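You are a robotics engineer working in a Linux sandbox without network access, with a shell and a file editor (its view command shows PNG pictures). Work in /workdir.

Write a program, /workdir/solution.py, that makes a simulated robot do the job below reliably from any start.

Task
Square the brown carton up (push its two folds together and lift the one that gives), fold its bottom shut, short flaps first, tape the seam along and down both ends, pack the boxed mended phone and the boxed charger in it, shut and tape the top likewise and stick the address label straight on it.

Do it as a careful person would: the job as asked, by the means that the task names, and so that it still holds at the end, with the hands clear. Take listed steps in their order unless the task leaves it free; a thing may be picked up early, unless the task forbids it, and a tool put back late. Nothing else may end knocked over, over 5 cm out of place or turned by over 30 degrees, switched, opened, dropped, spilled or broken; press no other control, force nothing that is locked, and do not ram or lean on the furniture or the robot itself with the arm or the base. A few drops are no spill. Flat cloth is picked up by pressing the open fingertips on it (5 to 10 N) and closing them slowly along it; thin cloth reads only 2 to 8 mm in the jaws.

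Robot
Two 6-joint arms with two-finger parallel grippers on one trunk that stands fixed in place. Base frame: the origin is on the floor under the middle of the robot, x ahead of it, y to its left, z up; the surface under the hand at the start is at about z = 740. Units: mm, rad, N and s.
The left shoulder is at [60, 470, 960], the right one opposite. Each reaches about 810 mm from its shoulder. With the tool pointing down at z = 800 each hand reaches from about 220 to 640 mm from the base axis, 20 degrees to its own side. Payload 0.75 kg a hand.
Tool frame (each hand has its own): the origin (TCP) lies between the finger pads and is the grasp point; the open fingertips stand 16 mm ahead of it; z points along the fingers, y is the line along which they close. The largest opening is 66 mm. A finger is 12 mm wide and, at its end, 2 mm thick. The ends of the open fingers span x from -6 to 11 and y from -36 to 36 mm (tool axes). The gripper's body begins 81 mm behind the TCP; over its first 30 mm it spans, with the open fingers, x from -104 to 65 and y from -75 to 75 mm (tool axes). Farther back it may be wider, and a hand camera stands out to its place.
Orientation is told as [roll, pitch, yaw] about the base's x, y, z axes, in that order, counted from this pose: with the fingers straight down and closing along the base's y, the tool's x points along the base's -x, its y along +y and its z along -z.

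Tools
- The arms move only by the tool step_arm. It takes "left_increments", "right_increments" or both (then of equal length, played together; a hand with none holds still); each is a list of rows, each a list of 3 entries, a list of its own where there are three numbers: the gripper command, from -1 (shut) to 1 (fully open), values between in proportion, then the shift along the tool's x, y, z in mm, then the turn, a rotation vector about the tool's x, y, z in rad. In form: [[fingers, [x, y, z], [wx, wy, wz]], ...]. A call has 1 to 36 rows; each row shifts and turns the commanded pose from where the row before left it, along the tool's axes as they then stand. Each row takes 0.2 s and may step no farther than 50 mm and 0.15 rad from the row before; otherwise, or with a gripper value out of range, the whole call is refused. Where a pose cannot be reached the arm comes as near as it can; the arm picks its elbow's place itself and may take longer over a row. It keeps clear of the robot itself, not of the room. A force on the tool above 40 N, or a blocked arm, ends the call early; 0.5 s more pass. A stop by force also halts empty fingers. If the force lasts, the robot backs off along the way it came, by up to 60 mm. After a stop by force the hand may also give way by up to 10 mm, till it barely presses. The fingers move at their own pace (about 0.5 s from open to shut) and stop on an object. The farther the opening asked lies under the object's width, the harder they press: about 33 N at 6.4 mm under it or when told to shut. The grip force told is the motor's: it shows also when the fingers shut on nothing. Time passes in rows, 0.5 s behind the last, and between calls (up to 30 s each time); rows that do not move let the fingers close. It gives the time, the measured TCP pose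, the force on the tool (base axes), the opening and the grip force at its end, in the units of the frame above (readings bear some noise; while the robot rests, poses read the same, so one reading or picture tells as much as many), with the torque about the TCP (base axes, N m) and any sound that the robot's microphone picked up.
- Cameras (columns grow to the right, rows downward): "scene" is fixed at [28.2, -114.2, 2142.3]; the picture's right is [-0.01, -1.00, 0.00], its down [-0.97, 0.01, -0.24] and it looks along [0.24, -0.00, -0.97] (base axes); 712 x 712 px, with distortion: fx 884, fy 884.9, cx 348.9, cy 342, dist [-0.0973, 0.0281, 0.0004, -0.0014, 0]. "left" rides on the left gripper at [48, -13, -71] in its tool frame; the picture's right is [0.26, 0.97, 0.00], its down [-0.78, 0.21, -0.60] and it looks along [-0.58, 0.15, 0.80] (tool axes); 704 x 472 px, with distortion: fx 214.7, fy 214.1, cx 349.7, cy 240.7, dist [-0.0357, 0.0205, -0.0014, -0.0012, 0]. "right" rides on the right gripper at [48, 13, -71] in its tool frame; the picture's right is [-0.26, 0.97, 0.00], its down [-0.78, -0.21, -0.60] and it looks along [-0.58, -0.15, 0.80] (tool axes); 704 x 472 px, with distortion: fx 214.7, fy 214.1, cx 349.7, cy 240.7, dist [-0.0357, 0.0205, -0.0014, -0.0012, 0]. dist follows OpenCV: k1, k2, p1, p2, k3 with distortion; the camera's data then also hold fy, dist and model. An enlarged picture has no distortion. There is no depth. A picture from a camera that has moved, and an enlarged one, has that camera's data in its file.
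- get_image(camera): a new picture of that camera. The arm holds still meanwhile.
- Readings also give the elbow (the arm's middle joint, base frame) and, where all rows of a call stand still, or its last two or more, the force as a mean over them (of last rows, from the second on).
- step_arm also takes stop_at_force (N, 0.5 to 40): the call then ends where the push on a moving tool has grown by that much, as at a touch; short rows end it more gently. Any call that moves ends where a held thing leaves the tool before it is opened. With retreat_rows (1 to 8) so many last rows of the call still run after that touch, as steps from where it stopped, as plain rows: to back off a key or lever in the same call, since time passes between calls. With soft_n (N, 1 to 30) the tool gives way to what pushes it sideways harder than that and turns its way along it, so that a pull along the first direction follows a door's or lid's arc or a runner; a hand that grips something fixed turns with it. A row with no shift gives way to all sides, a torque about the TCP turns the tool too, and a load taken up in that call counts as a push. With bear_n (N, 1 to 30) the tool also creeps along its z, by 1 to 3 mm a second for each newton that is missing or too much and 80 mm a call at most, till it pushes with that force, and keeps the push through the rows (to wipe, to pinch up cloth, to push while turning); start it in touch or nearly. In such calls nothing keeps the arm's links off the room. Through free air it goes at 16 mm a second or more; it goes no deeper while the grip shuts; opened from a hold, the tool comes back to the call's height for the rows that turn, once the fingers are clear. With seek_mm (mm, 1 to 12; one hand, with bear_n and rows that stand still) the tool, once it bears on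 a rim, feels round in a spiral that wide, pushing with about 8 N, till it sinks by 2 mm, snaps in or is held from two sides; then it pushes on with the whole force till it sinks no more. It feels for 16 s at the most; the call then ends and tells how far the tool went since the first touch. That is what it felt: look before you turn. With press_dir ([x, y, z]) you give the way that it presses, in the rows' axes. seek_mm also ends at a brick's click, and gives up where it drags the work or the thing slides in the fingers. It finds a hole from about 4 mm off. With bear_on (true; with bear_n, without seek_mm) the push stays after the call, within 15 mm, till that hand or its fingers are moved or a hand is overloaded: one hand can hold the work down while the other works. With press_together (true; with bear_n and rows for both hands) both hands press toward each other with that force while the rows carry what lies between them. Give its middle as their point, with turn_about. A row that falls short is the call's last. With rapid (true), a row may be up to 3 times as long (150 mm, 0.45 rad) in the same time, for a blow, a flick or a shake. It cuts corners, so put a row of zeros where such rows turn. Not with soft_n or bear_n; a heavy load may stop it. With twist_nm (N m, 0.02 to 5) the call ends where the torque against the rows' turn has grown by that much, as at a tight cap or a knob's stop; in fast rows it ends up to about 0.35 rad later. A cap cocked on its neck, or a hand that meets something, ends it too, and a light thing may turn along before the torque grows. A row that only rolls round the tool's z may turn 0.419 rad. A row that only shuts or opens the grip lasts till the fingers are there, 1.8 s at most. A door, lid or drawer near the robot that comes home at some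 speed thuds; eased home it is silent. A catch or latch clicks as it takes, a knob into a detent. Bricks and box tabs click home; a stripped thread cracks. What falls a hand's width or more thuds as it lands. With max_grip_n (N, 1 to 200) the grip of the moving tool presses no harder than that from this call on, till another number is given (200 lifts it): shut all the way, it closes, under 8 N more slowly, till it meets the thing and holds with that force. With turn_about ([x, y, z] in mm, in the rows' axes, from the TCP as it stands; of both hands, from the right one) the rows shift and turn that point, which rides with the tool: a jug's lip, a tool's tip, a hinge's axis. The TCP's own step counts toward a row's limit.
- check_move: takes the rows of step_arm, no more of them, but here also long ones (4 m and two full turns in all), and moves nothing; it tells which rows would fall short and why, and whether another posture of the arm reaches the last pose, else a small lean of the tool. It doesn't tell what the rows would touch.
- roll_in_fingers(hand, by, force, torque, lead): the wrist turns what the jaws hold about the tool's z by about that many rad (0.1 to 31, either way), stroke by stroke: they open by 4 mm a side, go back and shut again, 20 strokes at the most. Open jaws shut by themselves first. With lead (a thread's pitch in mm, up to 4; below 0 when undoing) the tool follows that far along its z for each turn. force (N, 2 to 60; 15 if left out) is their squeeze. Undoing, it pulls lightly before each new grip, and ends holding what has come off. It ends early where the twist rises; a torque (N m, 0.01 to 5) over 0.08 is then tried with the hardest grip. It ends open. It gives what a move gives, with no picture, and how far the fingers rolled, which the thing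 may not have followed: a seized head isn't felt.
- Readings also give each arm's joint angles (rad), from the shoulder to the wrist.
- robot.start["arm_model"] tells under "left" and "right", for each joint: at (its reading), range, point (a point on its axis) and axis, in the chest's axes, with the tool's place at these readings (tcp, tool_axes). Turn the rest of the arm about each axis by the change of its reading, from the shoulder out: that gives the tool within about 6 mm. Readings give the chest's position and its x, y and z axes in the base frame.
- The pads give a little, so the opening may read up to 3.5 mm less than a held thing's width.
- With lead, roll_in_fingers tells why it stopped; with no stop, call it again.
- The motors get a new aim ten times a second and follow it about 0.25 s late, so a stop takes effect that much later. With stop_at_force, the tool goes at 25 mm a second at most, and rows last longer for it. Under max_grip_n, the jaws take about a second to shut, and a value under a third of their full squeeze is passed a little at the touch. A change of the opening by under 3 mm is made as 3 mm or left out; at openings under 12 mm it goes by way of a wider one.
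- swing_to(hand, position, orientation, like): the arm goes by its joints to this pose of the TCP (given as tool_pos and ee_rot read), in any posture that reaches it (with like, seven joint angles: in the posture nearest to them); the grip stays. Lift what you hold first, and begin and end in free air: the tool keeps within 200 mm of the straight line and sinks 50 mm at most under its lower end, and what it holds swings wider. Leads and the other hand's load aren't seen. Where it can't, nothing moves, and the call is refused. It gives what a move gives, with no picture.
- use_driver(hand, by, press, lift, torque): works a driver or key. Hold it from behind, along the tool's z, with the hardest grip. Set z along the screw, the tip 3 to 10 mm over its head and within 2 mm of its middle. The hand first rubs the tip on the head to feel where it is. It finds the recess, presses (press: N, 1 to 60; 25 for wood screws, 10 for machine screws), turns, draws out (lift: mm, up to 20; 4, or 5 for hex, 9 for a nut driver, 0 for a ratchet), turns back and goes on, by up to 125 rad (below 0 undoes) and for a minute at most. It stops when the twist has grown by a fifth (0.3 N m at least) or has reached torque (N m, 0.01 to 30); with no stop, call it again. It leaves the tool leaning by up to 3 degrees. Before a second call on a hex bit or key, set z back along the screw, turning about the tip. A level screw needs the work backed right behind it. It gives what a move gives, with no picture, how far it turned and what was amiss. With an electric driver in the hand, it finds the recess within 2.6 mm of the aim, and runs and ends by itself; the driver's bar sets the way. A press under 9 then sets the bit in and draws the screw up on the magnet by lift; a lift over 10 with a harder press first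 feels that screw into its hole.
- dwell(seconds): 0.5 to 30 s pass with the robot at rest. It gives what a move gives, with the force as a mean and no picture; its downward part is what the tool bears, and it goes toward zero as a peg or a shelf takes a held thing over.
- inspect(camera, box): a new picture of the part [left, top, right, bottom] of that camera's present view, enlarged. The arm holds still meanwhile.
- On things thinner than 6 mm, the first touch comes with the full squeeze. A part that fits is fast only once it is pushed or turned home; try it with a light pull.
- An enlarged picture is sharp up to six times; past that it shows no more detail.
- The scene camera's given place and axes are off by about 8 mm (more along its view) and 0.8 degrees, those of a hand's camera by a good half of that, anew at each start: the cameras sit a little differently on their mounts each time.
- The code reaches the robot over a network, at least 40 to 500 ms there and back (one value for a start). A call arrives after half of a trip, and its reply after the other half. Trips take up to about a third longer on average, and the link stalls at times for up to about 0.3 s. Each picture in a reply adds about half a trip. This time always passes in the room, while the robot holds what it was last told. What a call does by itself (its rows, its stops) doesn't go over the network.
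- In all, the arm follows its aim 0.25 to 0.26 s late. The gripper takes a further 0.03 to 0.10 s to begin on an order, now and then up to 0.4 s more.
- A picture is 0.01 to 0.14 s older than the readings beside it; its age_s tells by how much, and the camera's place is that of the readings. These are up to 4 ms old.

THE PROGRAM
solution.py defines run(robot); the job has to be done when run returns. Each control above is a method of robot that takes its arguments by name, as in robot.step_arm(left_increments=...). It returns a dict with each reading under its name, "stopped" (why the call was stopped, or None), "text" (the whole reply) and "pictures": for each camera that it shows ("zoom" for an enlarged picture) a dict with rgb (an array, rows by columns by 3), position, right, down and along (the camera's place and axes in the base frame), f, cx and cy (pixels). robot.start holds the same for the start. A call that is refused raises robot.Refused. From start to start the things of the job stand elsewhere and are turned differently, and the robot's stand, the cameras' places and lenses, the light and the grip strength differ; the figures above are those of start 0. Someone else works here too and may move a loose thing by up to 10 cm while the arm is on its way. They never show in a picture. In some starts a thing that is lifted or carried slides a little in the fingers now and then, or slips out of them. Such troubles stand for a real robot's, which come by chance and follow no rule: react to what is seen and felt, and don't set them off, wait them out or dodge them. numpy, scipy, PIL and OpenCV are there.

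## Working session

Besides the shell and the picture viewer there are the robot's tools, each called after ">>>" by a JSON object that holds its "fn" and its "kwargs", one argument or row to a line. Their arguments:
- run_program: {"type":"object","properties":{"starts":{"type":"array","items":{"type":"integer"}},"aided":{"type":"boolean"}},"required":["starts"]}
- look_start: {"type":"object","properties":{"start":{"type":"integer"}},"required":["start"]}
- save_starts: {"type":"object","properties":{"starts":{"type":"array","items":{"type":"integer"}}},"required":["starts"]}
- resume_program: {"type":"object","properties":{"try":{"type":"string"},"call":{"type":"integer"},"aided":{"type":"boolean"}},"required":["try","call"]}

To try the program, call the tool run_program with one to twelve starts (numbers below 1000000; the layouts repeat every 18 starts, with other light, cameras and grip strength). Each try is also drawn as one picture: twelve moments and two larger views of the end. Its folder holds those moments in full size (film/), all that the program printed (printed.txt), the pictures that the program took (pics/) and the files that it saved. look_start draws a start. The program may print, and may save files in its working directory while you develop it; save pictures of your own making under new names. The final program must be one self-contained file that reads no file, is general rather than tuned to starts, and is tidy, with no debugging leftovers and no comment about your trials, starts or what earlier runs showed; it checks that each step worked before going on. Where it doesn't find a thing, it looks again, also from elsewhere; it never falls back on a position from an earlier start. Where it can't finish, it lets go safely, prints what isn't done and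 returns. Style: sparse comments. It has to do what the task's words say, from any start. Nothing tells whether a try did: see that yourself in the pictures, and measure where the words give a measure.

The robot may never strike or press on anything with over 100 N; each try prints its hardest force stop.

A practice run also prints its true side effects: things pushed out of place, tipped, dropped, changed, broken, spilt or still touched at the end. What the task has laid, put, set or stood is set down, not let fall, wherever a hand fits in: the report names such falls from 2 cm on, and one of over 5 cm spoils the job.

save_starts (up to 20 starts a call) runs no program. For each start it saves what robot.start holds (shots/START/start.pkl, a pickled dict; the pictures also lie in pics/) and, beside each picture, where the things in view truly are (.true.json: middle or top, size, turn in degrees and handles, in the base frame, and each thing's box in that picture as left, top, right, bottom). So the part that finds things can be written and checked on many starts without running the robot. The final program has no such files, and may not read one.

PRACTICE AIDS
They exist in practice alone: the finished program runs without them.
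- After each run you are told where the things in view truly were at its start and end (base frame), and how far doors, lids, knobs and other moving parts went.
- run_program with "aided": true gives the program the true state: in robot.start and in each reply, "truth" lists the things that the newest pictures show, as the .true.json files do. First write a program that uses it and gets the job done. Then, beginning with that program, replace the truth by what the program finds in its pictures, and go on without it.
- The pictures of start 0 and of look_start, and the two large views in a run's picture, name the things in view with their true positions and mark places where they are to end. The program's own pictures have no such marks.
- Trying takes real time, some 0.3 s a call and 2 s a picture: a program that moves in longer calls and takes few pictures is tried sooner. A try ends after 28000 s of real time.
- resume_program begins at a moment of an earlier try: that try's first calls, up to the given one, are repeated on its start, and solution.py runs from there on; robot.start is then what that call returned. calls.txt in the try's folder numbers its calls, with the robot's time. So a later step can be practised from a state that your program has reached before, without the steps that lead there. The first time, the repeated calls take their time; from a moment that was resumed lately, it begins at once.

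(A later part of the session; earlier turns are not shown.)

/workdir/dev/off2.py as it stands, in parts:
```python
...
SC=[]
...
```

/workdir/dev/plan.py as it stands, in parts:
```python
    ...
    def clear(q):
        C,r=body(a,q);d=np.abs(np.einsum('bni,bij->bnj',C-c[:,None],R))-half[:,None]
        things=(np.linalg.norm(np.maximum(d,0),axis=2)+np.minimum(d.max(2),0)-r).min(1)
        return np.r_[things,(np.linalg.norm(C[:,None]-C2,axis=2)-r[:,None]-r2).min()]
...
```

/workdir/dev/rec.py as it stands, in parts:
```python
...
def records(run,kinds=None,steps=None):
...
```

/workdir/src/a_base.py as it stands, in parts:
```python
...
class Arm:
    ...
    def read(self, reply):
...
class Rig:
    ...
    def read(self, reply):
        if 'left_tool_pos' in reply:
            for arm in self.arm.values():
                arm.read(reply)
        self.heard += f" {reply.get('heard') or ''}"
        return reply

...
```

View /workdir/runs/095_start20/film.png

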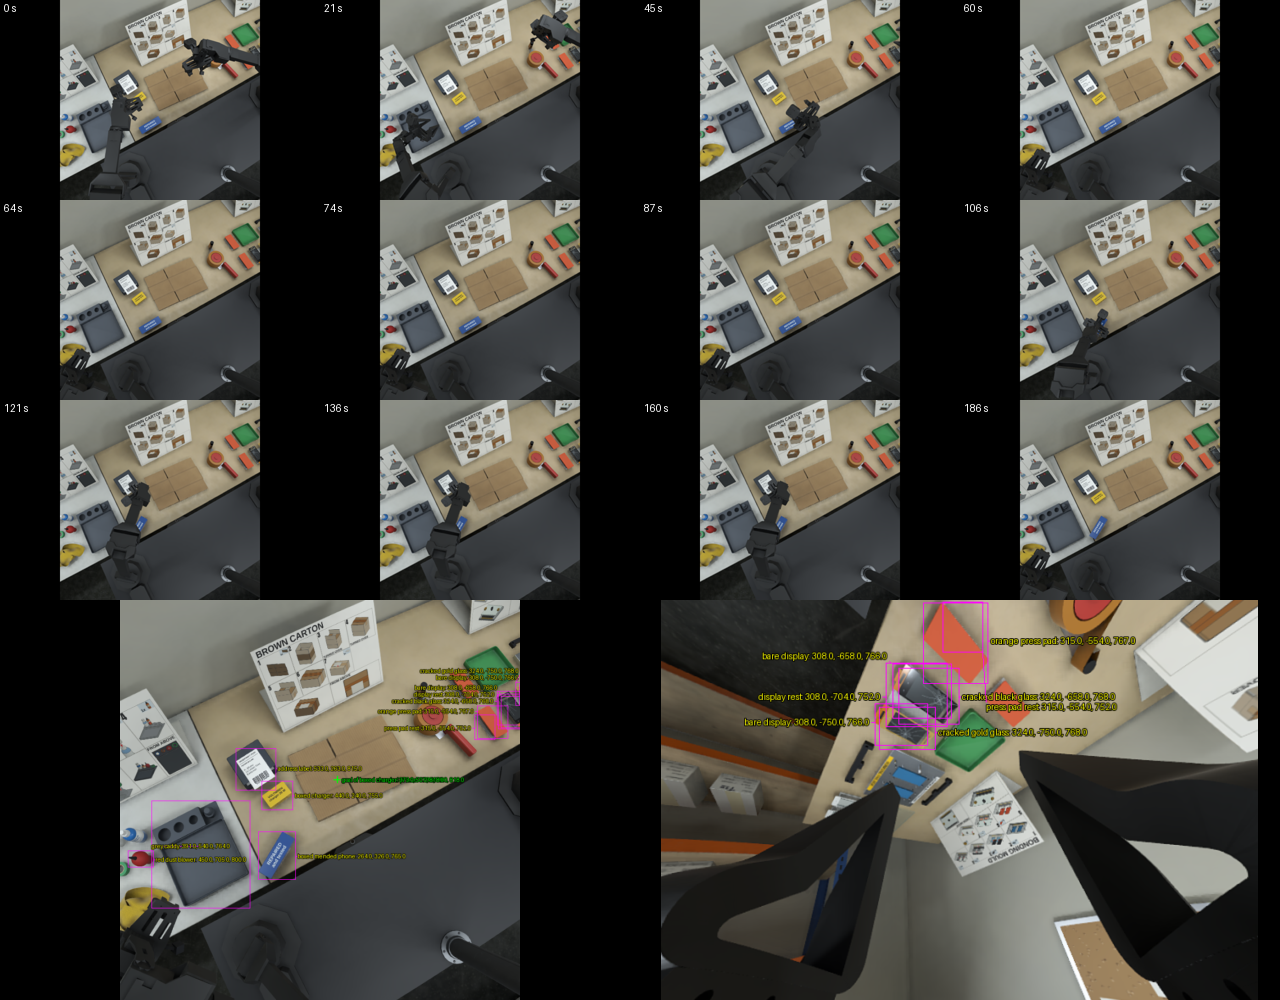

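```bash
cd /workdir && cat src/b_cal.py src/d_plan.py
```

```text
# ------------------------------------------------------------- calibration

VIEWS = {'left': [[-.6, .52, .73, -.05, 1.94, .54], [-.23, .25, 1.87, -1.16, 1.13, 1.99],
                  [.4, -.04, 2.39, -.9, 1.2, 1.75], [.05, .24, 1.79, -.88, 1.35, -.54],
                  [-.53, .14, 2.01, -1.44, .83, -1.12], [-.61, -.03, 1.85, -.93, .36, .96],
                  [-1.38, -.25, 2.2, 1.13, .75, -1.13], [-1.3, -.07, 2.11, .88, 1.01, -2.26]],
         'right': [[1.59, -.3, 2.25, -1.17, 1.43, 1.36], [1.32, -.03, 2.39, -1.59, .45, 1.5],
                   [.73, .36, 1.11, -.44, 1.96, 2.03], [.42, .47, 1.03, .87, 1.6, .73],
                   [.02, .27, 1.85, .93, 1.29, -1.7], [-.54, .08, 2.33, 1.12, 1.63, .23],
                   [.6, .07, 2.16, 1.46, .52, .83], [-.37, -.72, 2.38, 1.05, 1.07, .39]]}
# Planes on which pictures are laid flat for matching: corner, step to the right, step down, size.
SHEETS = [(vec(780, 650, 785), vec(0, -1.1, 0), vec(-1.1, 0, 0), (1300, 600)),
          (vec(790, 150, 1060), vec(0, -1.1, 0), vec(-0.45, 0, -1), (720, 340))]
# Unknowns: camera shift, camera turn and, for an arm, joint offsets and shift of its base.
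UNKNOWNS = {'left': slice(0, 15), 'right': slice(15, 30), 'scene': slice(30, 36)}
SPREAD = np.r_[np.tile([3, 3, 7] + [.006] * 3 + [.02, .01, .01, .05, .03, .03, 4, 4, 1.5], 2), [8] * 3, [.012] * 3]


class View:
    """A picture with its camera; q holds the joint angles for a hand's camera."""

    def __init__(self, picture, camera, q=None):
        self.rgb, self.camera, self.q = picture['rgb'], camera, q
        u, _, vt = np.linalg.svd(np.c_[picture['right'], picture['down'], picture['along']])
        self.told = self.c, self.R = vec(*picture['position']), u @ vt
        self.f = vec(picture['f'], picture.get('fy', picture['f']))
        self.middle = vec(picture['cx'], picture['cy']) - 0.5
        self.dist = vec(*picture.get('dist', [0] * 5))
        self.size = vec(*self.rgb.shape[1::-1])

    def corrected(self, unknowns):
        (c, R), x = self.told, unknowns[UNKNOWNS[self.camera]]
        if self.q is None:
            return c + x[:3], R @ from_rotvec(x[3:6])
        (p0, R0), (p1, R1) = forward(self.camera, self.q), forward(self.camera, self.q + x[6:12])
        return p1 + x[12:] + R1 @ (R0.T @ (c - p0) + x[:3]), R1 @ R0.T @ R @ from_rotvec(x[3:6])

    def project(self, points):
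        d = (points - self.c) @ self.R
        x, y = np.moveaxis(np.clip(d[..., :2] / np.maximum(d[..., 2:], 1e-3), -3, 3), -1, 0)
        k1, k2, p1, p2, k3 = self.dist
        r = x * x + y * y
        return np.stack([x * k + 2 * p1 * x * y + p2 * (r + 2 * x * x),
                         y * k + p1 * (r + 2 * y * y) + 2 * p2 * x * y], -1) * self.f + self.middle

    def inside(self, pixels, border=0):
        return ((pixels > border) & (pixels < self.size - 1 - border)).all(-1)

    def reduced(self, k):
        view = copy(self)
        view.rgb = cv2.resize(self.rgb, None, fx=1 / k, fy=1 / k, interpolation=cv2.INTER_AREA)
        view.f, view.middle, view.size = self.f / k, (self.middle + 0.5) / k - 0.5, self.size / k
        return view

    def sheet(self, corner, right, down, size):
        """The picture laid onto a plane, and where that plane is in view."""
        i, j = np.meshgrid(np.arange(size[0]), np.arange(size[1]))
        pixels = self.project(corner + i[..., None] * right + j[..., None] * down).astype(np.float32)
        return cv2.remap(self.rgb, pixels, None, cv2.INTER_CUBIC, borderMode=cv2.BORDER_REPLICATE), self.inside(pixels)


def features(view, sheet):
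    """Rays (camera axes) to the picture's corners and blobs, and what they look like."""
    image, seen = view.sheet(*sheet)
    image = cv2.cvtColor(image, cv2.COLOR_RGB2GRAY)
    sift = cv2.SIFT_create(1200, contrastThreshold=0.02)
    found = sift.detect(image, cv2.erode(seen.astype(np.uint8), np.ones((9, 9))))
    found = {(round(k.pt[0]), round(k.pt[1])): k for k in found if k.size < 14}
    if len(found) < 5:
        return None
    found, looks = sift.compute(image, [cv2.KeyPoint(*k.pt, k.size, 0, k.response, k.octave) for k in found.values()])
    xy = np.array([k.pt for k in found]) - 0.25
    rays = (sheet[0] + xy[:, :1] * sheet[1] + xy[:, 1:] * sheet[2] - view.c) @ view.R
    return unit(rays), np.sqrt(looks / np.maximum(looks.sum(1, keepdims=True), 1))


def meet(c1, d1, c2, d2):
    """How far two rays miss each other, how far along each that is, and the sine between them."""
    n = np.cross(d1, d2)
    nn = np.maximum((n * n).sum(-1), 1e-9)
    b = c2 - c1
    return (b * n).sum(-1) / np.sqrt(nn), (np.cross(b, d2) * n).sum(-1) / nn, (np.cross(b, d1) * n).sum(-1) / nn, np.sqrt(nn)


def matches(views):
    """Rows of: two views, and the ray in each to one and the same feature."""
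    out = []
    for sheet in SHEETS:
        found = [features(view, sheet) for view in views]
        for i, j in product(range(len(views)), repeat=2):
            if j >= i or not found[i] or not found[j] or views[i].camera == views[j].camera == 'scene':
                continue
            likeness = found[i][1] @ found[j][1].T
            best = likeness.argmax(1)
            second, first = np.sqrt(np.maximum(2 - 2 * np.sort(likeness, 1)[:, -2:], 0)).T
            rays = found[i][0], found[j][0][best]
            miss, t1, t2, sine = meet(views[i].c, rays[0] @ views[i].R.T, views[j].c, rays[1] @ views[j].R.T)
            height = views[i].c[2] + t1 * (rays[0] @ views[i].R[2])
            good = np.flatnonzero((first < 0.8 * second) & (first < 0.5) & (likeness.argmax(0)[best] == np.arange(len(best)))
                                  & (abs(miss) < 70) & (t1 > 90) & (t2 > 90) & (abs(height - 875) < 275) & (sine > 0.15))
            if len(good) >= 4:
                out += [(i, j, *rays[0][k], *rays[1][k]) for k in good[np.argsort(first[good])][:60]]
    return np.array(out).reshape(-1, 8)


def calibrate(views):
    """The errors of joints and cameras that make the views agree, and how many matches bear them out."""
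    pairs = matches(views)
    first, second = pairs[:, :2].T.astype(int)
    focal = vec(*[min(view.f[0], 2000) for view in views])

    def misses(x):
        c, R = map(np.array, zip(*[view.corrected(x) for view in views]))
        miss, t1, t2, _ = meet(c[first], np.einsum('nij,nj->ni', R[first], pairs[:, 2:5]),
                               c[second], np.einsum('nij,nj->ni', R[second], pairs[:, 5:]))
        return miss, np.sqrt((t1 / focal[first]) ** 2 + (t2 / focal[second]) ** 2 + 1)

    x = np.zeros(len(SPREAD))
    for scale in (12, 6, 3, 1.5, 1, 0.6, 0.4, 0.4, 0.4):
        miss, noise = misses(x)
        weight = 1 / (1 + (miss / noise / scale) ** 2) / noise / max(scale, 1)
        J = np.array([(misses(x + dx)[0] - miss) * weight / 0.01 for dx in np.diag(SPREAD * 0.01)]).T
        x = x - SPREAD * np.linalg.solve(J.T @ J + np.eye(len(x)), J.T @ (miss * weight) + x / SPREAD)
    miss, noise = misses(x)
    return x, (abs(miss) < noise).sum()


class Eyes:
    """Takes pictures, with the cameras' places put right."""

    def __init__(self, rig):
        self.rig = rig
        self.errors = np.zeros(len(SPREAD))
        self.whole = View(rig.robot.start['pictures']['scene'], 'scene')

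    def view(self, picture, camera):
        view = View(picture, camera, self.rig.arm[camera].q if camera in SIDES else None)
        view.c, view.R = view.corrected(self.errors)
        return view

    def picture(self, camera):
        return self.view(self.rig.call('get_image', camera=camera)['pictures'][camera], camera)

    def zoom(self, centre, half, whole=None):
        """An enlarged part of the scene camera's view, or of the given one."""
        whole = whole if whole and whole.camera in SIDES else self.whole
        reach = min(half * whole.f[0] / norm(centre - whole.c), whole.size.min() / 2 - 1)
        middle = np.clip(whole.project(centre), reach, whole.size - reach)
        box = [int(k) for k in np.r_[middle - reach, middle + reach]]
        return self.view(self.rig.call('inspect', camera=whole.camera, box=box)['pictures']['zoom'], whole.camera)

    def calibrate(self):
        rig = self.rig
        rig.glide(PARK)
        views = [self.zoom(vec(480, 80, 780), 330), self.zoom(vec(520, -340, 780), 330)]
        for goals in zip(*VIEWS.values()):
            rig.glide({side: vec(*q) for side, q in zip(SIDES, goals)})
            views += [self.picture(side) for side in SIDES]
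        rig.glide(PARK)
        self.errors, support = calibrate(views)
        if support < 300:
            raise Failed('the cameras could not be calibrated')
        for side, arm in rig.arm.items():
            arm.offsets, arm.shift = np.split(self.errors[UNKNOWNS[side]][6:], [6])
            rig.swing(side, PARK[side])
        for view in views + [self.whole]:
            view.c, view.R = view.corrected(self.errors)
        return views


# ---------------------------------------------------------------- planning

Layout = namedtuple('Layout', 'flat items gun label boxes front clutter')
Spots = namedtuple('Spots', 'flat stood bottom taped flipped pack top')
SPLAYED, SHUT, LABEL_ASIDE, LABEL_SKEWS = (-20, -20), (90, 90), 28, (0, -10, -20)
PLAIN_GRASPS = [(0, 12, 0), (180, 12, 0)]
ALL_GRASPS = [(way_round, tilt, roll) for tilt, roll, way_round in product((12, 25, 38), (0, -12, 12), (0, 180))]
PREFERRED = Spots(Lying(365, -120, -90, 2), Standing(380, -110, -90, RIM_ON_FLAPS), Standing(375, -150, 2, RIM_ON_FLAPS),
                  Standing(375, -150, 2, RIM_ON_FLAPS, SHUT, SHUT), Standing(380, -110, 0, RIM_UPRIGHT),
                  Standing(340, 0, -90, RIM_UPRIGHT, longs=SPLAYED), Standing(385, -150, 1, RIM_UPRIGHT))


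def shortfall(value, wanted, unit_):
    return (np.maximum(wanted - value, 0) / unit_) ** 2


class Planner:
    """Chooses where on the table each stage is done, so that the hands reach it and keep off things."""

    def __init__(self, rig, layout):
        self.arm, self.layout = rig.arm, layout
        self.boxes = dict(layout.boxes, platform=PLATFORM, **gun_boxes(layout.gun))
        self.swept, self.room = [], None

    def way(self, side, way, load=None, skip=(), more=(), room=20):
        """The cost of a hand's way: little room in the joints, or little room to things."""
        arm = self.arm[side]
        q = max(arm.along(way), key=lambda q: joint_margin(q).min())
        balls = arm.balls(q, way[0].grip, load).reshape(-1, 4)
        self.swept.append(balls)
        boxes = [box for name, box in self.boxes.items() if name not in skip] + list(more)
        return shortfall(joint_margin(q).min(), 0.25, 0.08) + shortfall(gaps_to(boxes, balls), room, 8).sum()

    def ways(self, pairs):
        return sum(self.way(side, way) for side, way in zip(SIDES, zip(*pairs)))

    def bodies(self, hulls):
        balls = np.vstack([outline(hull) for hull in hulls])
        self.swept.append(balls)
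        return shortfall(gaps_to(self.boxes.values(), balls), 20, 6).sum()

    def rests(self, carton, overhang):
        near = outline(carton.hull(), 999)[:, 0].min()
        return self.bodies([carton.hull()]) + shortfall(near, self.layout.front - overhang, 8)

    def choose(self, options, cost, liking=0.3):
        """The cheapest option, with a liking for the early ones, and its cost."""
        mark = len(self.swept)
        best = options[np.argmin([cost(option) + liking * k for k, option in enumerate(options)])]
        del self.swept[mark:]
        return best, cost(best)

    def drag_grasp(self, flat, goal):
        return self.choose([(az, tilt, mount) for tilt, az, mount in product((33, 20, 45), (-70, -50, -90, -20, 0), (1, -1))],
                           lambda grasp: self.ways([drag_poses(flat.towards(goal, t), grasp) for t in (0, 0.5, 1)]), 0.05)

    def fold_mount(self, flat):
        return self.choose((1, -1), lambda mount: self.ways([fold_poses(flat, *k, mount) for k in [(2, -20, 28, 12)] + RAISING[3::3]]))

    def swivel_mount(self, side, carton, goal, flap):
        return self.choose((1, -1), lambda mount: self.way(side, [swivel_pose(carton, goal, flap, mount, t, 60 * (t in (0, 1)))[0]
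                                                                  for t in np.linspace(0, 1, 5)]))

    def label_skew(self, carton):
        label, place = self.layout.label, carton.at(0, LABEL_ASIDE, CARD)
        costs = [self.way('left', [label_pose(label.p, label.R[:, 0], skew, *k, 0) for k in ((-30, 50, 30), (15, 0, 15))], skip=['feeder'])
                 + self.way('left', [label_pose(place, carton.u, skew, *k, 24, -0.6) for k in ((15, 70), (15, 5), (-30, 30))])
                 + abs(skew) / 40 for skew in LABEL_SKEWS]
        return LABEL_SKEWS[np.argmin(costs)], min(costs)

    def squaring(self, flat):
        slide = [self.layout.flat.towards(flat, t) for t in (0.5, 1)]
        return (self.fold_mount(flat)[1] + self.rests(flat, 35) + self.bodies([k.hull() for k in slide]) / 4
                + self.way('right', [top_pose(flat, 100, 10, 12, 1), top_pose(flat, 100, 10, 12), top_pose(flat, 131, 8)]))

    def standing(self, flat, stood):
        poses, hulls = standing_way(flat._replace(angle=90), stood)
        return self.ways(poses) + self.bodies(hulls[3:-2:2])

    def shorts(self, carton):
        return self.ways([short_poses(carton, *k) for k in ((0, 60, 35), (0, -12, 20), (90,), (170,))]) + self.rests(carton, 10)

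    def swivel(self, side, carton, goal, flap):
        hulls = [swivel_pose(carton, goal, flap, 1, t)[1] for t in np.linspace(0, 1, 7)[1:-1]]
        near = min(outline(hull, 999)[:, 0].min() for hull in hulls)
        return self.swivel_mount(side, carton, goal, flap)[1] + self.bodies(hulls) + shortfall(near, self.layout.front - 40, 8)

    def sealing(self, carton):
        way = [roller_pose(carton, SQUARE_HOLD, *k, yaw=-1) for k in TAPING]
        stretch = max(norm((pose.p - SHOULDER['right'])[:2]) for pose in way)
        return (self.ways([long_poses(carton, *k) for k in ((-20, 55, 45), (0, -12, 20), (90,))]) + self.rests(carton, 30)
                + self.way('left', [hold_pose(carton, 58), hold_pose(carton), hold_pose(carton, aside=True)])
                + self.way('right', way, gun_balls(), skip=GUN_BOXES) + shortfall(-stretch, -585, 7))

    def flipping(self, taped, flipped):
        poses, hulls = flipping_way(taped, flipped)
        return (self.ways(poses) + self.bodies(hulls[3:-2:2]) + self.rests(flipped._replace(longs=SPLAYED), 10)
                + self.ways([splay_poses(flipped, *k) for k in SPLAYING[::3]]))

    def packing(self, carton):
        way = [item_grasp(Box(carton.at(*k), turn(Z, carton.az + 90), ITEMS['phone'] / 2), *PLAIN_GRASPS[0])[0]
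               for k in ((-18, 0, 115), (38, 0, -70))]
        return (self.shorts(carton) + self.way('left', way, skip=ITEMS)
                + sum(self.grasp(name, self.boxes[name], [carton.hull()])[1] for name in ITEMS if name in self.boxes))

    def labelling(self, carton):
        return self.sealing(carton) + self.label_skew(carton)[1] + self.way('right', [dab_pose(carton, a, LABEL_ASIDE, 40) for a in (-40, 40)])

    def packed(self, stage):
        """A stage's cost when the items no longer lie on the table."""
        def cost(*spots):
            boxes, self.boxes = self.boxes, {name: box for name, box in self.boxes.items() if name not in ITEMS}
            total, self.boxes = stage(*spots), boxes
            return total
        return cost

    def stages(self):
        """Each stage's cost, with the spots that it depends on."""
        return [(self.squaring, 0), (self.standing, 0, 1), (self.shorts, 1), (lambda a, b: self.swivel('right', a, b, 0), 1, 2),
                (self.sealing, 2), (lambda a, b: a.off(b) / 20, 2, 3), (self.flipping, 3, 4),
                (lambda a, b: self.swivel('left', a._replace(longs=SPLAYED), b.facing(90), 1), 4, 5),
                (self.packing, 5), (self.packed(lambda a, b: self.swivel('left', a.facing(90), b, 1)), 5, 6),
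                (self.packed(self.labelling), 6)]

    def improve(self, spots, steps, span):
        spots, known = list(spots), {}

        def cost(k, spot):
            trial = spots[:k] + [spot] + spots[k + 1:]
            total = (spot.off(PREFERRED[k]) / 100) ** 2 + ((spot.az - PREFERRED[k].az) / 15) ** 2
            for i, (stage, *needs) in enumerate(self.stages()):
                if k in needs:
                    key = (i, *[trial[n] for n in needs])
                    if key not in known:
                        known[key] = stage(*key[1:])
                    total += known[key]
            self.swept.clear()
            return total

        for step, k in product(steps, range(len(spots))):
            spot, offsets = spots[k], np.arange(-span, span + 1) * step
            spot = min([spot._replace(x=spot.x + dx, y=spot.y + dy) for dx in (0, step, -step) for dy in offsets], key=lambda s: cost(k, s))
            spots[k] = min([spot._replace(az=spot.az + d) for d in (0, 2.5, -2.5)], key=lambda s: cost(k, s))
        return Spots(*spots)

    def grasp(self, name, item, more, options=PLAIN_GRASPS):
        def cost(option):
            pose = item_grasp(item, *option)[0]
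            return (self.way('left', [moved(pose, Z * 70), pose], skip=[name], more=more, room=10)
                    + 0.5 * (1 + pose.R[:, 0] @ heading(-20)))
        return self.choose(options, cost)

    def parking(self, name, item, carton):
        """Where an item is out of the work's way; where it lies, if that will do."""
        others = [box for other, box in self.boxes.items() if other != name]
        if gaps_to([item], self.room)[0] > 12 and self.grasp(name, item, [carton.hull()])[1] < 3:
            return item
        best = np.inf, None
        places = [item._replace(centre=vec(x, y, item.centre[2]), R=turn(Z, az))
                  for x, y, az in product(range(210, 560, 15), range(60, 480, 15), (0, -30, -60, -90, 30, 60))]
        for place in sorted(places, key=lambda place: norm(place.centre - item.centre)):
            cost = norm(place.centre - item.centre) / 100
            if cost > best[0]:
                break
            needs = [place._replace(half=half) for half in (place.half + 7, vec(25, 50, place.half[2]))]
            if gaps_to(needs, self.layout.clutter).min() > 2:
                cost += shortfall(gaps_to(others, np.vstack([outline(box, 15) for box in needs])), 15, 6).sum()
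                if cost < best[0]:
                    cost += shortfall(gaps_to([place], self.room)[0], 20, 12)
                if cost < best[0]:
                    best = min(best, (cost + self.grasp(name, place, [carton.hull()])[1], place), key=lambda k: k[0])
        if best[1] is None:
            raise Failed(f'no room to set the {name} aside')
        return best[1]

    def gun_way(self, way, hull, load=None):
        strain = max(self.arm['right'].strain(q).max() for q in self.arm['right'].along(way))
        return self.way('right', way, load, GUN_BOXES, [hull], 10) + shortfall(-strain, -12, 0.3)

    def gun_room(self, balls, hull):
        return shortfall(gaps_to([hull] + [box for name, box in self.boxes.items() if name not in GUN_BOXES], balls), 0, 8).sum()

    def liftable(self, gun, hull):
        costs = [self.gun_way(lift_way(place), hull, gun_balls()) for place in (gun, self.layout.gun)]
        return gun.R[2, 2] > 0.5 and costs[0] < costs[1] + 3

    def homing(self, gun, hull):
        def cost(way):
            hanging = np.array([(*pose.p - Z * down, radius) for pose in way[3:10] for down, radius in ((150, 75), (240, 40))])
            return self.gun_way(way, hull) + self.gun_room(hanging, hull) / 3
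        return self.choose([homing_way(gun, self.layout.gun, mount, tilt, detour)
                            for tilt, detour, mount in product((0, 20, -20), (0, 1), (1, -1))], cost, 0.1)

    def nudging(self, gun, shifts, hull):
        return self.choose([nudging_way(gun, shifts, *k) for k in product((15, 25, 38), (1, -1))], lambda way: self.gun_way(way, hull))

    def tipping(self, gun, hull):
        """A fingertip's way that tips the gun off its edge, onto its plate if there is room for that."""
        def way(side):
            return self.nudging(gun, [side * 58 + Z * 28, Z * 25 - side * 18], hull)

        def cost(side):
            return way(side)[1] + self.gun_room(gun_balls(gun) * (1, 1, 0, 1) + (*Z * (TABLE + 29) - side * 75, 0), hull)
        return way(self.choose([gun.R[:, 2], -gun.R[:, 2]], cost)[0])[0]

    def dragging(self, gun, hull):
        """A fingertip's way that drags the gun to where its handle can be taken."""
        def way(shift):
            return self.nudging(gun, [Z * 34, Z * 28, Z * 28 + shift], hull)

        def cost(shift):
            swept = np.vstack([gun_balls(gun._replace(p=gun.p + shift * t)) for t in (0.33, 0.67, 1)])
            return way(shift)[1] + self.gun_room(swept, hull) + self.homing(gun._replace(p=gun.p + shift), hull)[1]
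        return way(self.choose([heading(az) * far for far in (80, 160, 240, 320) for az in range(0, 360, 30)], cost, 0.03)[0])[0]

    def arrange(self):
        """The carton's spots, and the items' places meanwhile."""
        spots = self.improve(self.improve(PREFERRED, (40, 40), 4), (20, 20, 10), 1)
        for stage, *needs in self.stages()[:9]:
            stage(*[spots[n] for n in needs])
        room = np.vstack(self.swept)
        self.room = room[room[:, 2] - room[:, 3] < TABLE + 80]
        for name in ('phone', 'charger'):
            self.boxes[name] = self.parking(name, self.layout.items[name], spots.pack)
        spots = self.improve(spots, (10, 10, 10), 1)
        return spots, {name: self.boxes.pop(name) for name in ITEMS}
```

```bash
cd /workdir && sed -n 1,30p src/a_base.py; echo ...; grep -n "^def \|^class " src/a_base.py | sed -n 1,40p | tr '\n' ';'; echo; sed -n 150,507p src/a_base.py
```

```text
"""Erect, tape, pack and label the brown carton. Units: mm, N, degrees (joints: rad)."""
from collections import namedtuple
from contextlib import suppress
from copy import copy
from itertools import product

import cv2
import numpy as np
from scipy.optimize import least_squares
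from scipy.spatial.transform import Rotation


class Failed(Exception):
    """A step did not work."""


class Refused(Failed):
    """The robot did not begin a move."""


# ---------------------------------------------------------------- geometry

X, Y, Z = np.eye(3)
ZERO = np.zeros(3)
TABLE = 740.0
TIP = 16.0

Pose = namedtuple('Pose', 'p R grip push', defaults=(None, ZERO))
Box = namedtuple('Box', 'centre R half')

...
13:class Failed(Exception):;17:class Refused(Failed):;32:def vec(*a):;36:def norm(v):;40:def unit(v):;44:def cos_sin(deg):;48:def heading(deg):;52:def azimuth(v):;56:def wrap(a, period=360):;60:def across(v):;64:def from_rotvec(w):;68:def rotvec(R):;72:def turn(axis, deg):;76:def lean(towards, deg):;81:def hand(along, closing, mount):;90:def tip(point, R, grip=None, push=ZERO):;94:def moved(pose, shift):;98:def flat_box(x, y, az, length, width, top):;102:def gaps_to(boxes, balls):;123:def spin(axis, angle):;133:def chain(side, q):;144:def forward(side, q):;148:def inverse(side, p, R):;162:def nearest(postures, near):;167:def joint_margin(q):;171:def joint_torques(side, q, weight=0.0, push=ZERO, point=ZERO):;185:def sag(side, q, *load):;192:def hand_balls(gap):;200:class Arm:;277:class Rig:;496:def wrist_flip(a, b):;504:def between(a, b, count):;
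    w = p - R[..., 2] * HAND - SHOULDER[side]
    upper, offset = norm(UPPER_ARM), np.arctan2(UPPER_ARM[0], UPPER_ARM[2])
    bend = np.arccos(np.clip((norm(w) ** 2 - upper ** 2 - FOREARM ** 2) / (2 * upper * FOREARM), -1, 1))
    q0 = np.arctan2(w[..., 1], w[..., 0])
    q1 = (np.arctan2(norm(w[..., :2]), w[..., 2]) - offset
          - np.arctan2(FOREARM * np.sin(bend), upper + FOREARM * np.cos(bend)))
    M = np.swapaxes(spin(2, q0) @ spin(1, q1 + bend + offset), -1, -2) @ R
    q = np.stack([q0, q1, bend + offset, np.arctan2(M[..., 1, 2], M[..., 0, 2]),
                  np.arccos(np.clip(M[..., 2, 2], -1, 1)), np.arctan2(M[..., 2, 1], -M[..., 2, 0])], -1)
    return np.array([q, wrap(q * vec(1, 1, 1, 1, -1, 1) + vec(0, 0, 0, 1, 0, 1) * np.pi, 2 * np.pi)])


def nearest(postures, near):
    postures = near + wrap(postures - near, 2 * np.pi)
    return postures[np.abs(postures - near).sum(1).argmin()]


def joint_margin(q):
    return np.minimum(np.minimum(q - LOW, HIGH - q).min(-1), np.abs(q[..., 4]) + 0.1)


def joint_torques(side, q, weight=0.0, push=ZERO, point=ZERO):
    """Torques from the links' own weight, and from a load and a push at a point of the tool."""
    p, R, elbow, wrist, axes = chain(side, q)
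    axes = np.array(axes)
    pivots = np.array([SHOULDER[side]] * 2 + [elbow] + [wrist] * 3)

    def torque(place, force):
        return (np.cross(place - pivots, force) * axes).sum(1) / 1000

    links = ((7.85, (SHOULDER[side] + elbow) / 2, 2), (8.83, (elbow + wrist) / 2, 3), (8.83, wrist + R[:, 2] * 90, 6))
    own = sum(torque(place, -Z * n) * (np.arange(6) < carriers) for n, place, carriers in links)
    return own, torque(p + R @ point * 0.38, -Z * weight) + torque(p + R @ point, -push)


def sag(side, q, *load):
    """Where the soft joints come to rest off their aim, after falling and after rising."""
    own, extra = joint_torques(side, q, *load)
    return (vec(36, 154, 50, 60, 70, 50) + own * vec(0, 35, 28, 120, 65, 0) + extra * vec(40, 75, 50, 90, 100, 100)) / 1e4, \
        (-vec(34, 85, 133, 40, 50, 50) + own * vec(0, 15, 30, 110, 60, 0) + extra * vec(40, 20, 30, 120, 100, 100)) / 1e4


def hand_balls(gap):
    fingers = [(0, s * (gap / 2 + y), z, r) for s in (-1, 1)
               for y, z, r in ((1, 10, 7), (5, -5, 12), (9, -25, 19), (13, -50, 27))]
    rail = [(0, y, -88, 24) for y in (-58, -30, 0, 30, 58)]
    rest = [(42, 0, -84, 30), (-87, 0, -116, 38), (-45, 0, -120, 32)] + [(0, 0, z, 42) for z in (-125, -160, -200)]
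    return np.array(fingers + rail + rest, float)


class Arm:
    """One arm: its calibration, its readings and what it was last told."""

    def __init__(self, side):
        self.side = side
        self.offsets, self.shift = np.zeros(6), ZERO
        self.rising = np.full(6, 0.5)
        self.empty()

    def empty(self):
        self.weight, self.point, self.load = 0.0, Z * TIP, None

    def read(self, reply):
        def value(name):
            return np.array(reply[f'{self.side}_{name}'], float)

        self.told = value('tool_pos'), Rotation.from_euler('xyz', value('ee_rot')).as_matrix() @ DOWN
        self.q = nearest(inverse(self.side, *self.told), value('joint angles')[JOINTS] * JOINT_SIGN[self.side])
        self.p, self.R = self.forward(self.q)
        self.force, self.torque, self.gap = value('contact_force'), value('ft_torque'), float(value('finger_gap'))

    def forward(self, q):
        p, R = forward(self.side, q + self.offsets)
        return p + self.shift, R

    def inverse(self, pose, near):
        return nearest(inverse(self.side, pose.p - self.shift, pose.R) - self.offsets, near)

    def reach(self, pose, near):
        """Joint angles within their stops; where that needs it, the hand leans about its working point."""
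        def miss(q):
            p, R = self.forward(q)
            return np.r_[p - pose.p + (R - pose.R) @ self.point, 40 * rotvec(pose.R.T @ R)]

        q = self.inverse(pose, near)
        if (q < LOW).any() or (q > HIGH).any():
            q = least_squares(miss, np.clip(q, LOW + 0.1, HIGH - 0.1), bounds=(LOW, HIGH)).x
        if norm(miss(q)) > 9 or np.abs(q - near).max() > 0.5:
            raise Failed(f'the {self.side} arm cannot reach {pose.p.round()}')
        return q

    def along(self, way):
        """Joint angles along a way, for both wrist postures."""
        q = inverse(self.side, np.array([w.p for w in way]) - self.shift, np.array([w.R for w in way]))
        return np.unwrap(q - self.offsets, axis=1)

    def balls(self, q, grip=None, load=None):
        p, R, elbow, wrist, _ = chain(self.side, q + self.offsets)
        own = hand_balls(33 * ((self.aim.grip if grip is None else grip) + 1))
        if load is not None:
            own = np.vstack([hand_balls(45), load])
        t = np.linspace(0, 0.86, 7)[:, None]
        elbow, wrist = elbow[..., None, :], wrist[..., None, :]
        centres = np.concatenate([own[:, :3] @ np.swapaxes(R, -1, -2) + p[..., None, :], elbow + (wrist - elbow) * t,
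                                  elbow + (SHOULDER[self.side] - elbow) * t[1:5]], -2) + self.shift
        radii = np.r_[own[:, 3], [38] * 7, [45] * 4]
        return np.concatenate([centres, np.broadcast_to(radii[:, None], centres.shape[:-1] + (1,))], -1)

    def strain(self, q):
        """The torque on the shoulder, which gives way at about 12.5 N m."""
        p, R, elbow, wrist, axes = chain(self.side, q)
        places = zip((3.92, 8.34, 4.41, 8.83, self.weight), (SHOULDER[self.side], elbow, wrist, wrist + R[..., 2] * 90, p))
        return (np.cross(sum(n * (place - SHOULDER[self.side]) for n, place in places), -Z) * axes[1]).sum(-1) / 1000

    def lag(self):
        """How far the working point is from where it was sent."""
        return self.p + self.R @ self.point - self.aim.p - self.aim.R @ self.point


# ------------------------------------------------------------------ motion

PARK = {'left': vec(0.55, -0.8, 2.0, 0, 1.5, 0), 'right': vec(-0.55, -0.8, 2.0, 0, 1.5, 0)}
LEVER = vec(550, 500, 400, 150, 220, 110)
PLATFORM = Box(vec(-200, 0, 783), np.eye(3), vec(377, 700, 50))
TABLE_TOP = Box(vec(500, 0, TABLE - 100), np.eye(3), vec(900, 1500, 100))


class Rig:
    """Moves the arms, making up for the give in their joints and keeping them off known things."""

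    def __init__(self, robot):
        self.robot = robot
        self.arm = {side: Arm(side) for side in SIDES}
        self.boxes, self.hull = {'platform': PLATFORM}, TABLE_TOP
        self.heard = ''
        self.read(robot.start)
        for arm in self.arm.values():
            arm.command, arm.aim, arm.q_aim = arm.told, Pose(arm.p, arm.R, 1.0), arm.q

    def read(self, reply):
        if 'left_tool_pos' in reply:
            for arm in self.arm.values():
                arm.read(reply)
        self.heard += f" {reply.get('heard') or ''}"
        return reply

    def call(self, name, **arguments):
        try:
            return self.read(getattr(self.robot, name)(**arguments))
        except self.robot.Refused as refusal:
            raise Refused(f'{name} was refused: {refusal}')

    def hears(self, sound):
        """Whether the sound was heard since the last time of asking."""
        heard, self.heard = self.heard, ''
        return sound in heard

    def dwell(self, seconds):
        self.call('dwell', seconds=seconds)

    def fingers(self, side, grip, force=200):
        arm = self.arm[side]
        arm.aim = arm.aim._replace(grip=grip)
        self.call('step_arm', max_grip_n=force, **{side + '_increments': [[grip, [0, 0, 0], [0, 0, 0]]]})
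        return arm.gap

    def swing(self, side, q):
        arm = self.arm[side]
        p, R = forward(side, q)
        like = np.zeros(7)
        like[JOINTS] = q * JOINT_SIGN[side]
        reply = self.call('swing_to', hand=side, position=p.tolist(), like=like.tolist(),
                          orientation=Rotation.from_matrix(R @ DOWN).as_euler('xyz').tolist())
        arm.rising = np.clip(0.5 + (q - arm.q_aim) / 0.002, 0, 1)
        arm.command, arm.aim, arm.q_aim = (p, R), Pose(*arm.forward(q), arm.aim.grip), q
        self.check(reply, [side])

    def check(self, reply, sides):
        if reply['stopped']:
            for side, arm in self.arm.items():
                if side in sides or arm.aim.push.any():
                    arm.command, arm.aim, arm.q_aim = None, Pose(arm.p, arm.R, arm.aim.grip), arm.q
            raise Failed(reply['stopped'])

    def rows(self, side, path):
        """For each pose of a path: the row to send, and the arm's state after it."""
        arm = self.arm[side]
        q, rising, (p, R) = arm.q_aim, arm.rising, arm.command
        out = []
        for pose in path:
            before, q = q, arm.reach(pose, q)
            rising = np.clip(rising + (q - before) / 0.002, 0, 1)
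            after_fall, after_rise = sag(side, q, arm.weight, pose.push, arm.point)
            p_next, R_next = forward(side, q - after_fall - (after_rise - after_fall) * rising)
            shift, twist = R.T @ (p_next - p), rotvec(R.T @ R_next)
            shift, twist = shift * 49.9 / max(49.9, norm(shift)), twist * 0.1499 / max(0.1499, norm(twist))
            p, R = p + R @ shift, R @ from_rotvec(twist)
            out.append(([float(pose.grip), shift.tolist(), twist.tolist()], ((p, R), pose, q, rising)))
        return out

    def play(self, paths, **options):
        for side in paths:
            if self.arm[side].command is None:
                self.swing(side, self.arm[side].q)
        rows = {side: self.rows(side, path) for side, path in paths.items()}
        size = 4 if any(self.arm[side].weight > 3 for side in paths) else 36
        for i in range(0, min(map(len, rows.values())), size):
            parts = {side: rows[side][i:i + size] for side in rows}
            reply = self.call('step_arm', **{side + '_increments': [row for row, _ in part]
                                             for side, part in parts.items()}, **options)
            self.check(reply, paths)
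            for side, part in parts.items():
                arm = self.arm[side]
                arm.command, arm.aim, arm.q_aim, arm.rising = part[-1][1]

    def follow(self, ways, step=30, twist=0.11, **options):
        """Straight moves through each hand's poses; the hands keep in time with each other."""
        paths = {side: [self.arm[side].aim] for side in ways}
        joints = {side: self.arm[side].q_aim for side in ways}
        for goals in zip(*ways.values()):
            legs = {side: (paths[side][-1], goal) for side, goal in zip(ways, goals)}
            count = max(max(norm(b.p - a.p) / step, norm(rotvec(a.R.T @ b.R)) / twist, norm(b.push - a.push) / 4, 1)
                        for a, b in legs.values())
            for _ in range(4):
                parts = {side: between(a, b, int(np.ceil(count))) for side, (a, b) in legs.items()}
                angles = {side: [joints[side]] for side in ways}
                for side, part in parts.items():
                    for pose in part:
                        angles[side].append(self.arm[side].inverse(pose, angles[side][-1]))
                jump = max(np.abs(np.diff(q, axis=0)).max() for q in angles.values())
                if jump < 0.2:
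                    break
                count = np.ceil(count) * min(jump / 0.17, 2)
            for side in ways:
                paths[side] += parts[side]
                joints[side] = angles[side][-1]
        self.play({side: path[1:] for side, path in paths.items()}, **options)

    def go(self, side, *way, **options):
        self.follow({side: way}, **options)

    def both(self, *pairs, **options):
        self.follow(dict(zip(SIDES, zip(*pairs))), **options)

    def glide(self, goals):
        """Moves in a straight line of the joint angles."""
        for count in range(2, 200):
            t = np.linspace(0, 1, count + 1)[:, None]
            lines = {side: self.arm[side].q_aim * (1 - t) + q * t for side, q in goals.items()}
            poses = {side: self.arm[side].forward(q) for side, q in lines.items()}
            if (all(np.abs(q[1] - q[0]).max() < 0.14 for q in lines.values()) and
                    all(norm(np.diff(p, axis=0)).max() < 38 and norm(rotvec(R[1:] @ R[:-1].transpose(0, 2, 1))).max() < 0.12
                        for p, R in poses.values())):
                break
        self.play({side: [Pose(p, R, self.arm[side].aim.grip) for p, R in zip(*poses[side])][1:] for side in goals})

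    def clearance(self, side):
        arm, other = self.arm[side], self.arm[SIDES[side == 'left']]
        obstacle = other.balls(other.q_aim, load=other.load)
        boxes = [TABLE_TOP, self.hull, *self.boxes.values()]

        def gaps(q):
            balls = arm.balls(q, load=arm.load)
            apart = norm(balls[..., None, :3] - obstacle[:, :3]) - balls[..., None, 3] - obstacle[:, 3]
            return np.concatenate([gaps_to(boxes, balls), np.stack([apart.min((-1, -2)), 100 * (12 - arm.strain(q))], -1)], -1)
        return gaps

    def route(self, side, goal, margin):
        """Joint angles to pass on a free way to the goal, if there is one."""
        arm, gaps = self.arm[side], self.clearance(side)
        start = arm.q_aim
        ends = [(q, gaps(q) - 3) for q in (start, goal)]

        def free(a, b):
            stops = [a] + wrist_flip(a, b) + [b]
            q = np.vstack([np.linspace(i, j, int(norm((j - i) * LEVER) / 14) + 2) for i, j in zip(stops, stops[1:])])
            need = np.min([gap + margin / 200 * norm((q - end) * LEVER)[:, None] for end, gap in ends], 0)
            need = np.minimum(need, margin)
            return all((gaps(q[k::4]) >= need[k::4]).all() for k in range(min(4, len(q))))

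        def shortened(way):
            k = next(k for k in range(len(way) - 1, 0, -1) if k == 1 or free(way[0], way[k]))
            return [way[k]] + (shortened(way[k:]) if k < len(way) - 1 else [])

        for rise in (0, 40, 90, 140):
            poses = between(*[Pose(*arm.forward(q)) for q in (start, goal)], 4)
            way = [arm.inverse(moved(pose, Z * rise), start + (goal - start) * t)
                   for pose, t in zip([Pose(*arm.forward(start))] + poses, np.linspace(0, 1, 5))]
            way = [start] + way * (rise > 0) + [goal]
            if (not rise or joint_margin(np.array(way[1:-1])).min() > 0.05) and all(map(free, way, way[1:])):
                return shortened(way)
        random = np.random.default_rng(0)
        trees, found = ([[start]], [[goal]]), []
        for i in range(900):
            k = i % 2
            branch = trees[k][random.integers(len(trees[k]))]
            if random.random() < 0.5:
                p, R = arm.forward(branch[-1])
                p = p + random.normal(0, 50, 3) + Z * random.uniform(0, 130) - R[:, 2] * random.uniform(0, 90)
                q = arm.inverse(Pose(p, R), branch[-1])
            else:
                q = branch[-1] + ((goal, start)[k] - branch[-1]) * random.random() + random.normal(0, 130, 6) / LEVER
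            if joint_margin(q) < 0.05 or abs(q[4]) < 0.3 or not free(branch[-1], q):
                continue
            trees[k].append(branch + [q])
            other = min(trees[1 - k], key=lambda b: norm((b[-1] - q) * LEVER))
            if free(q, other[-1]):
                found.append((branch + [q] + other[::-1])[::1 - 2 * k])
            if len(found) > 2 or found and i > 200:
                break
        return found and shortened(min(found, key=lambda w: norm(np.diff(w, axis=0) * LEVER).sum()))

    def travel(self, side, goal):
        arm = self.arm[side]
        if arm.command is not None and np.abs(goal - arm.q_aim).max() < 1e-3:
            return
        way = self.route(side, goal, 30) or self.route(side, goal, 15) or self.route(side, goal, 4)
        if not way:
            raise Failed(f'no free way for the {side} arm')
        for q in way:
            flip = wrist_flip(arm.q_aim, q)
            if flip:
                self.glide({side: flip[0]})
                self.swing(side, flip[1])
            self.glide({side: q})
        with suppress(Refused):  # brings the robot's own aim back in line with ours
            self.swing(side, goal)

    def enter(self, side, way):
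        """Goes to a way's first pose, in a posture from which all of the way is in reach."""
        arm = self.arm[side]
        q = max(arm.along(way), key=lambda q: min(joint_margin(q).min(), 0.25) - 0.01 * np.abs(q[0] - arm.q_aim).sum())
        q = list(map(arm.reach, way, q))
        if way[0].grip is not None and way[0].grip != arm.aim.grip and arm.load is None:
            self.fingers(side, way[0].grip)
        self.travel(side, q[0])

    def enter_both(self, pairs):
        for side, way in zip(SIDES, zip(*pairs)):
            self.enter(side, way)

    def park(self, *sides):
        for side in sides or SIDES:
            self.travel(side, PARK[side])


def wrist_flip(a, b):
    """Rows cannot take the wrist through its stretched pose: the ends of a swing through it, if the way needs one."""
    if a[4] * b[4] >= 0:
        return []
    q = a + (b - a) * a[4] / (a[4] - b[4])
    return [q + vec(0, 0, 0, 0, 0.25, 0) * np.sign(end[4]) for end in (a, b)]


def between(a, b, count):
    twist = rotvec(a.R.T @ b.R)
    return [Pose(a.p + (b.p - a.p) * t, a.R @ from_rotvec(twist * t), a.grip if b.grip is None else b.grip,
                 a.push + (b.push - a.push) * t) for t in np.arange(1, count + 1) / count]
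```

```bash
cd /workdir/dev && cat off2.py; cat > t5.py <<'E'
import sys
exec(open('off2.py').read())
import glob
for run in sorted(glob.glob('../runs/09[15]_*')):
    name=run.split('/')[-1]
    try: recs=list(records(name))
    except Exception as e: print(name,e);continue
    out=[]
    for r in recs:
        if r['kind']=='confirm' and len(r['views'])>1: out.append((r['args'][0],r['views'][-1].n))
    print(name,out)
    SC.clear()
E
python3 t5.py
```

```text
exec(open('rec.py').read())
def crop(v,centre,half,n=712):
    reach=min(half*v.f[0]/norm(centre-v.c),v.size.min()/2-1);m=np.clip(v.project(centre),reach,v.size-reach);d=unit(np.r_[(m-v.middle)/v.f,1])
    w=View.__new__(View);w.__dict__.update(v.__dict__);k=n/2/reach;w.f=v.f*k;w.middle=(v.middle-m)*k+n/2;w.size=vec(n,n)
    w.rgb=cv2.warpAffine(v.rgb,np.array([[k,0,n/2-m[0]*k],[0,k,n/2-m[1]*k]]),(n,n),flags=cv2.INTER_CUBIC);return w
class FakeEyes:
    def __init__(s,views): s.views=views;s.n=0
    def calibrate(s): pass
    def picture(s,camera):
        c=[v for v in s.views if v.camera==camera]
        return min(c,key=lambda v:v.f[0]) if camera=='scene' else c[-1]
    def zoom(s,centre,half,whole=None):
        s.n+=1;c=[v for v in s.views if v.camera=='scene' and v.inside(v.project(centre+vec((1,1,0),(1,-1,0),(-1,1,0),(-1,-1,0))*half*.55)).all()]
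        v=max(c,key=lambda v:v.f[0]) if c else s.picture('scene');return crop(v,centre,half)
class FakeRig:
    def __init__(s,arm): s.arm,s.boxes,s.hull=arm,{'platform':PLATFORM},TABLE_TOP
    def park(s,*a): pass
    def enter(s,*a): print('  [elsewhere]',end='');raise Failed()
def sight(r):
    s=Sight.__new__(Sight);s.rig=FakeRig(r['arm']);s.eyes=FakeEyes(r['views']);s.table={};s.found={};s.doubted={};s.last=None;return s
SC=[]
_f=fitted
def fitted(m,p,x=None,**o):
    f=_f(m,p,x,**o);SC.append((m,[p],f));return f
091_start18 []
091_start19 [('charger', 56), ('charger', 70)]
091_start24 []
091_start26 [('charger', 75)]
091_start6 [('charger', 75), ('charger', 446)]
091_start8 [('charger', 75)]
095_start20 [('charger', 72), ('charger', 96)]
095_start21 [('gun', 383)]
095_start22 [('charger', 56), ('charger', 383)]
095_start23 [('charger', 56), ('charger', 70)]
095_start25 [('phone', 55), ('charger', 73)]
095_start27 [('charger', 72), ('charger', 398)]
095_start28 [('charger', 75), ('charger', 91)]
095_start29 []
```

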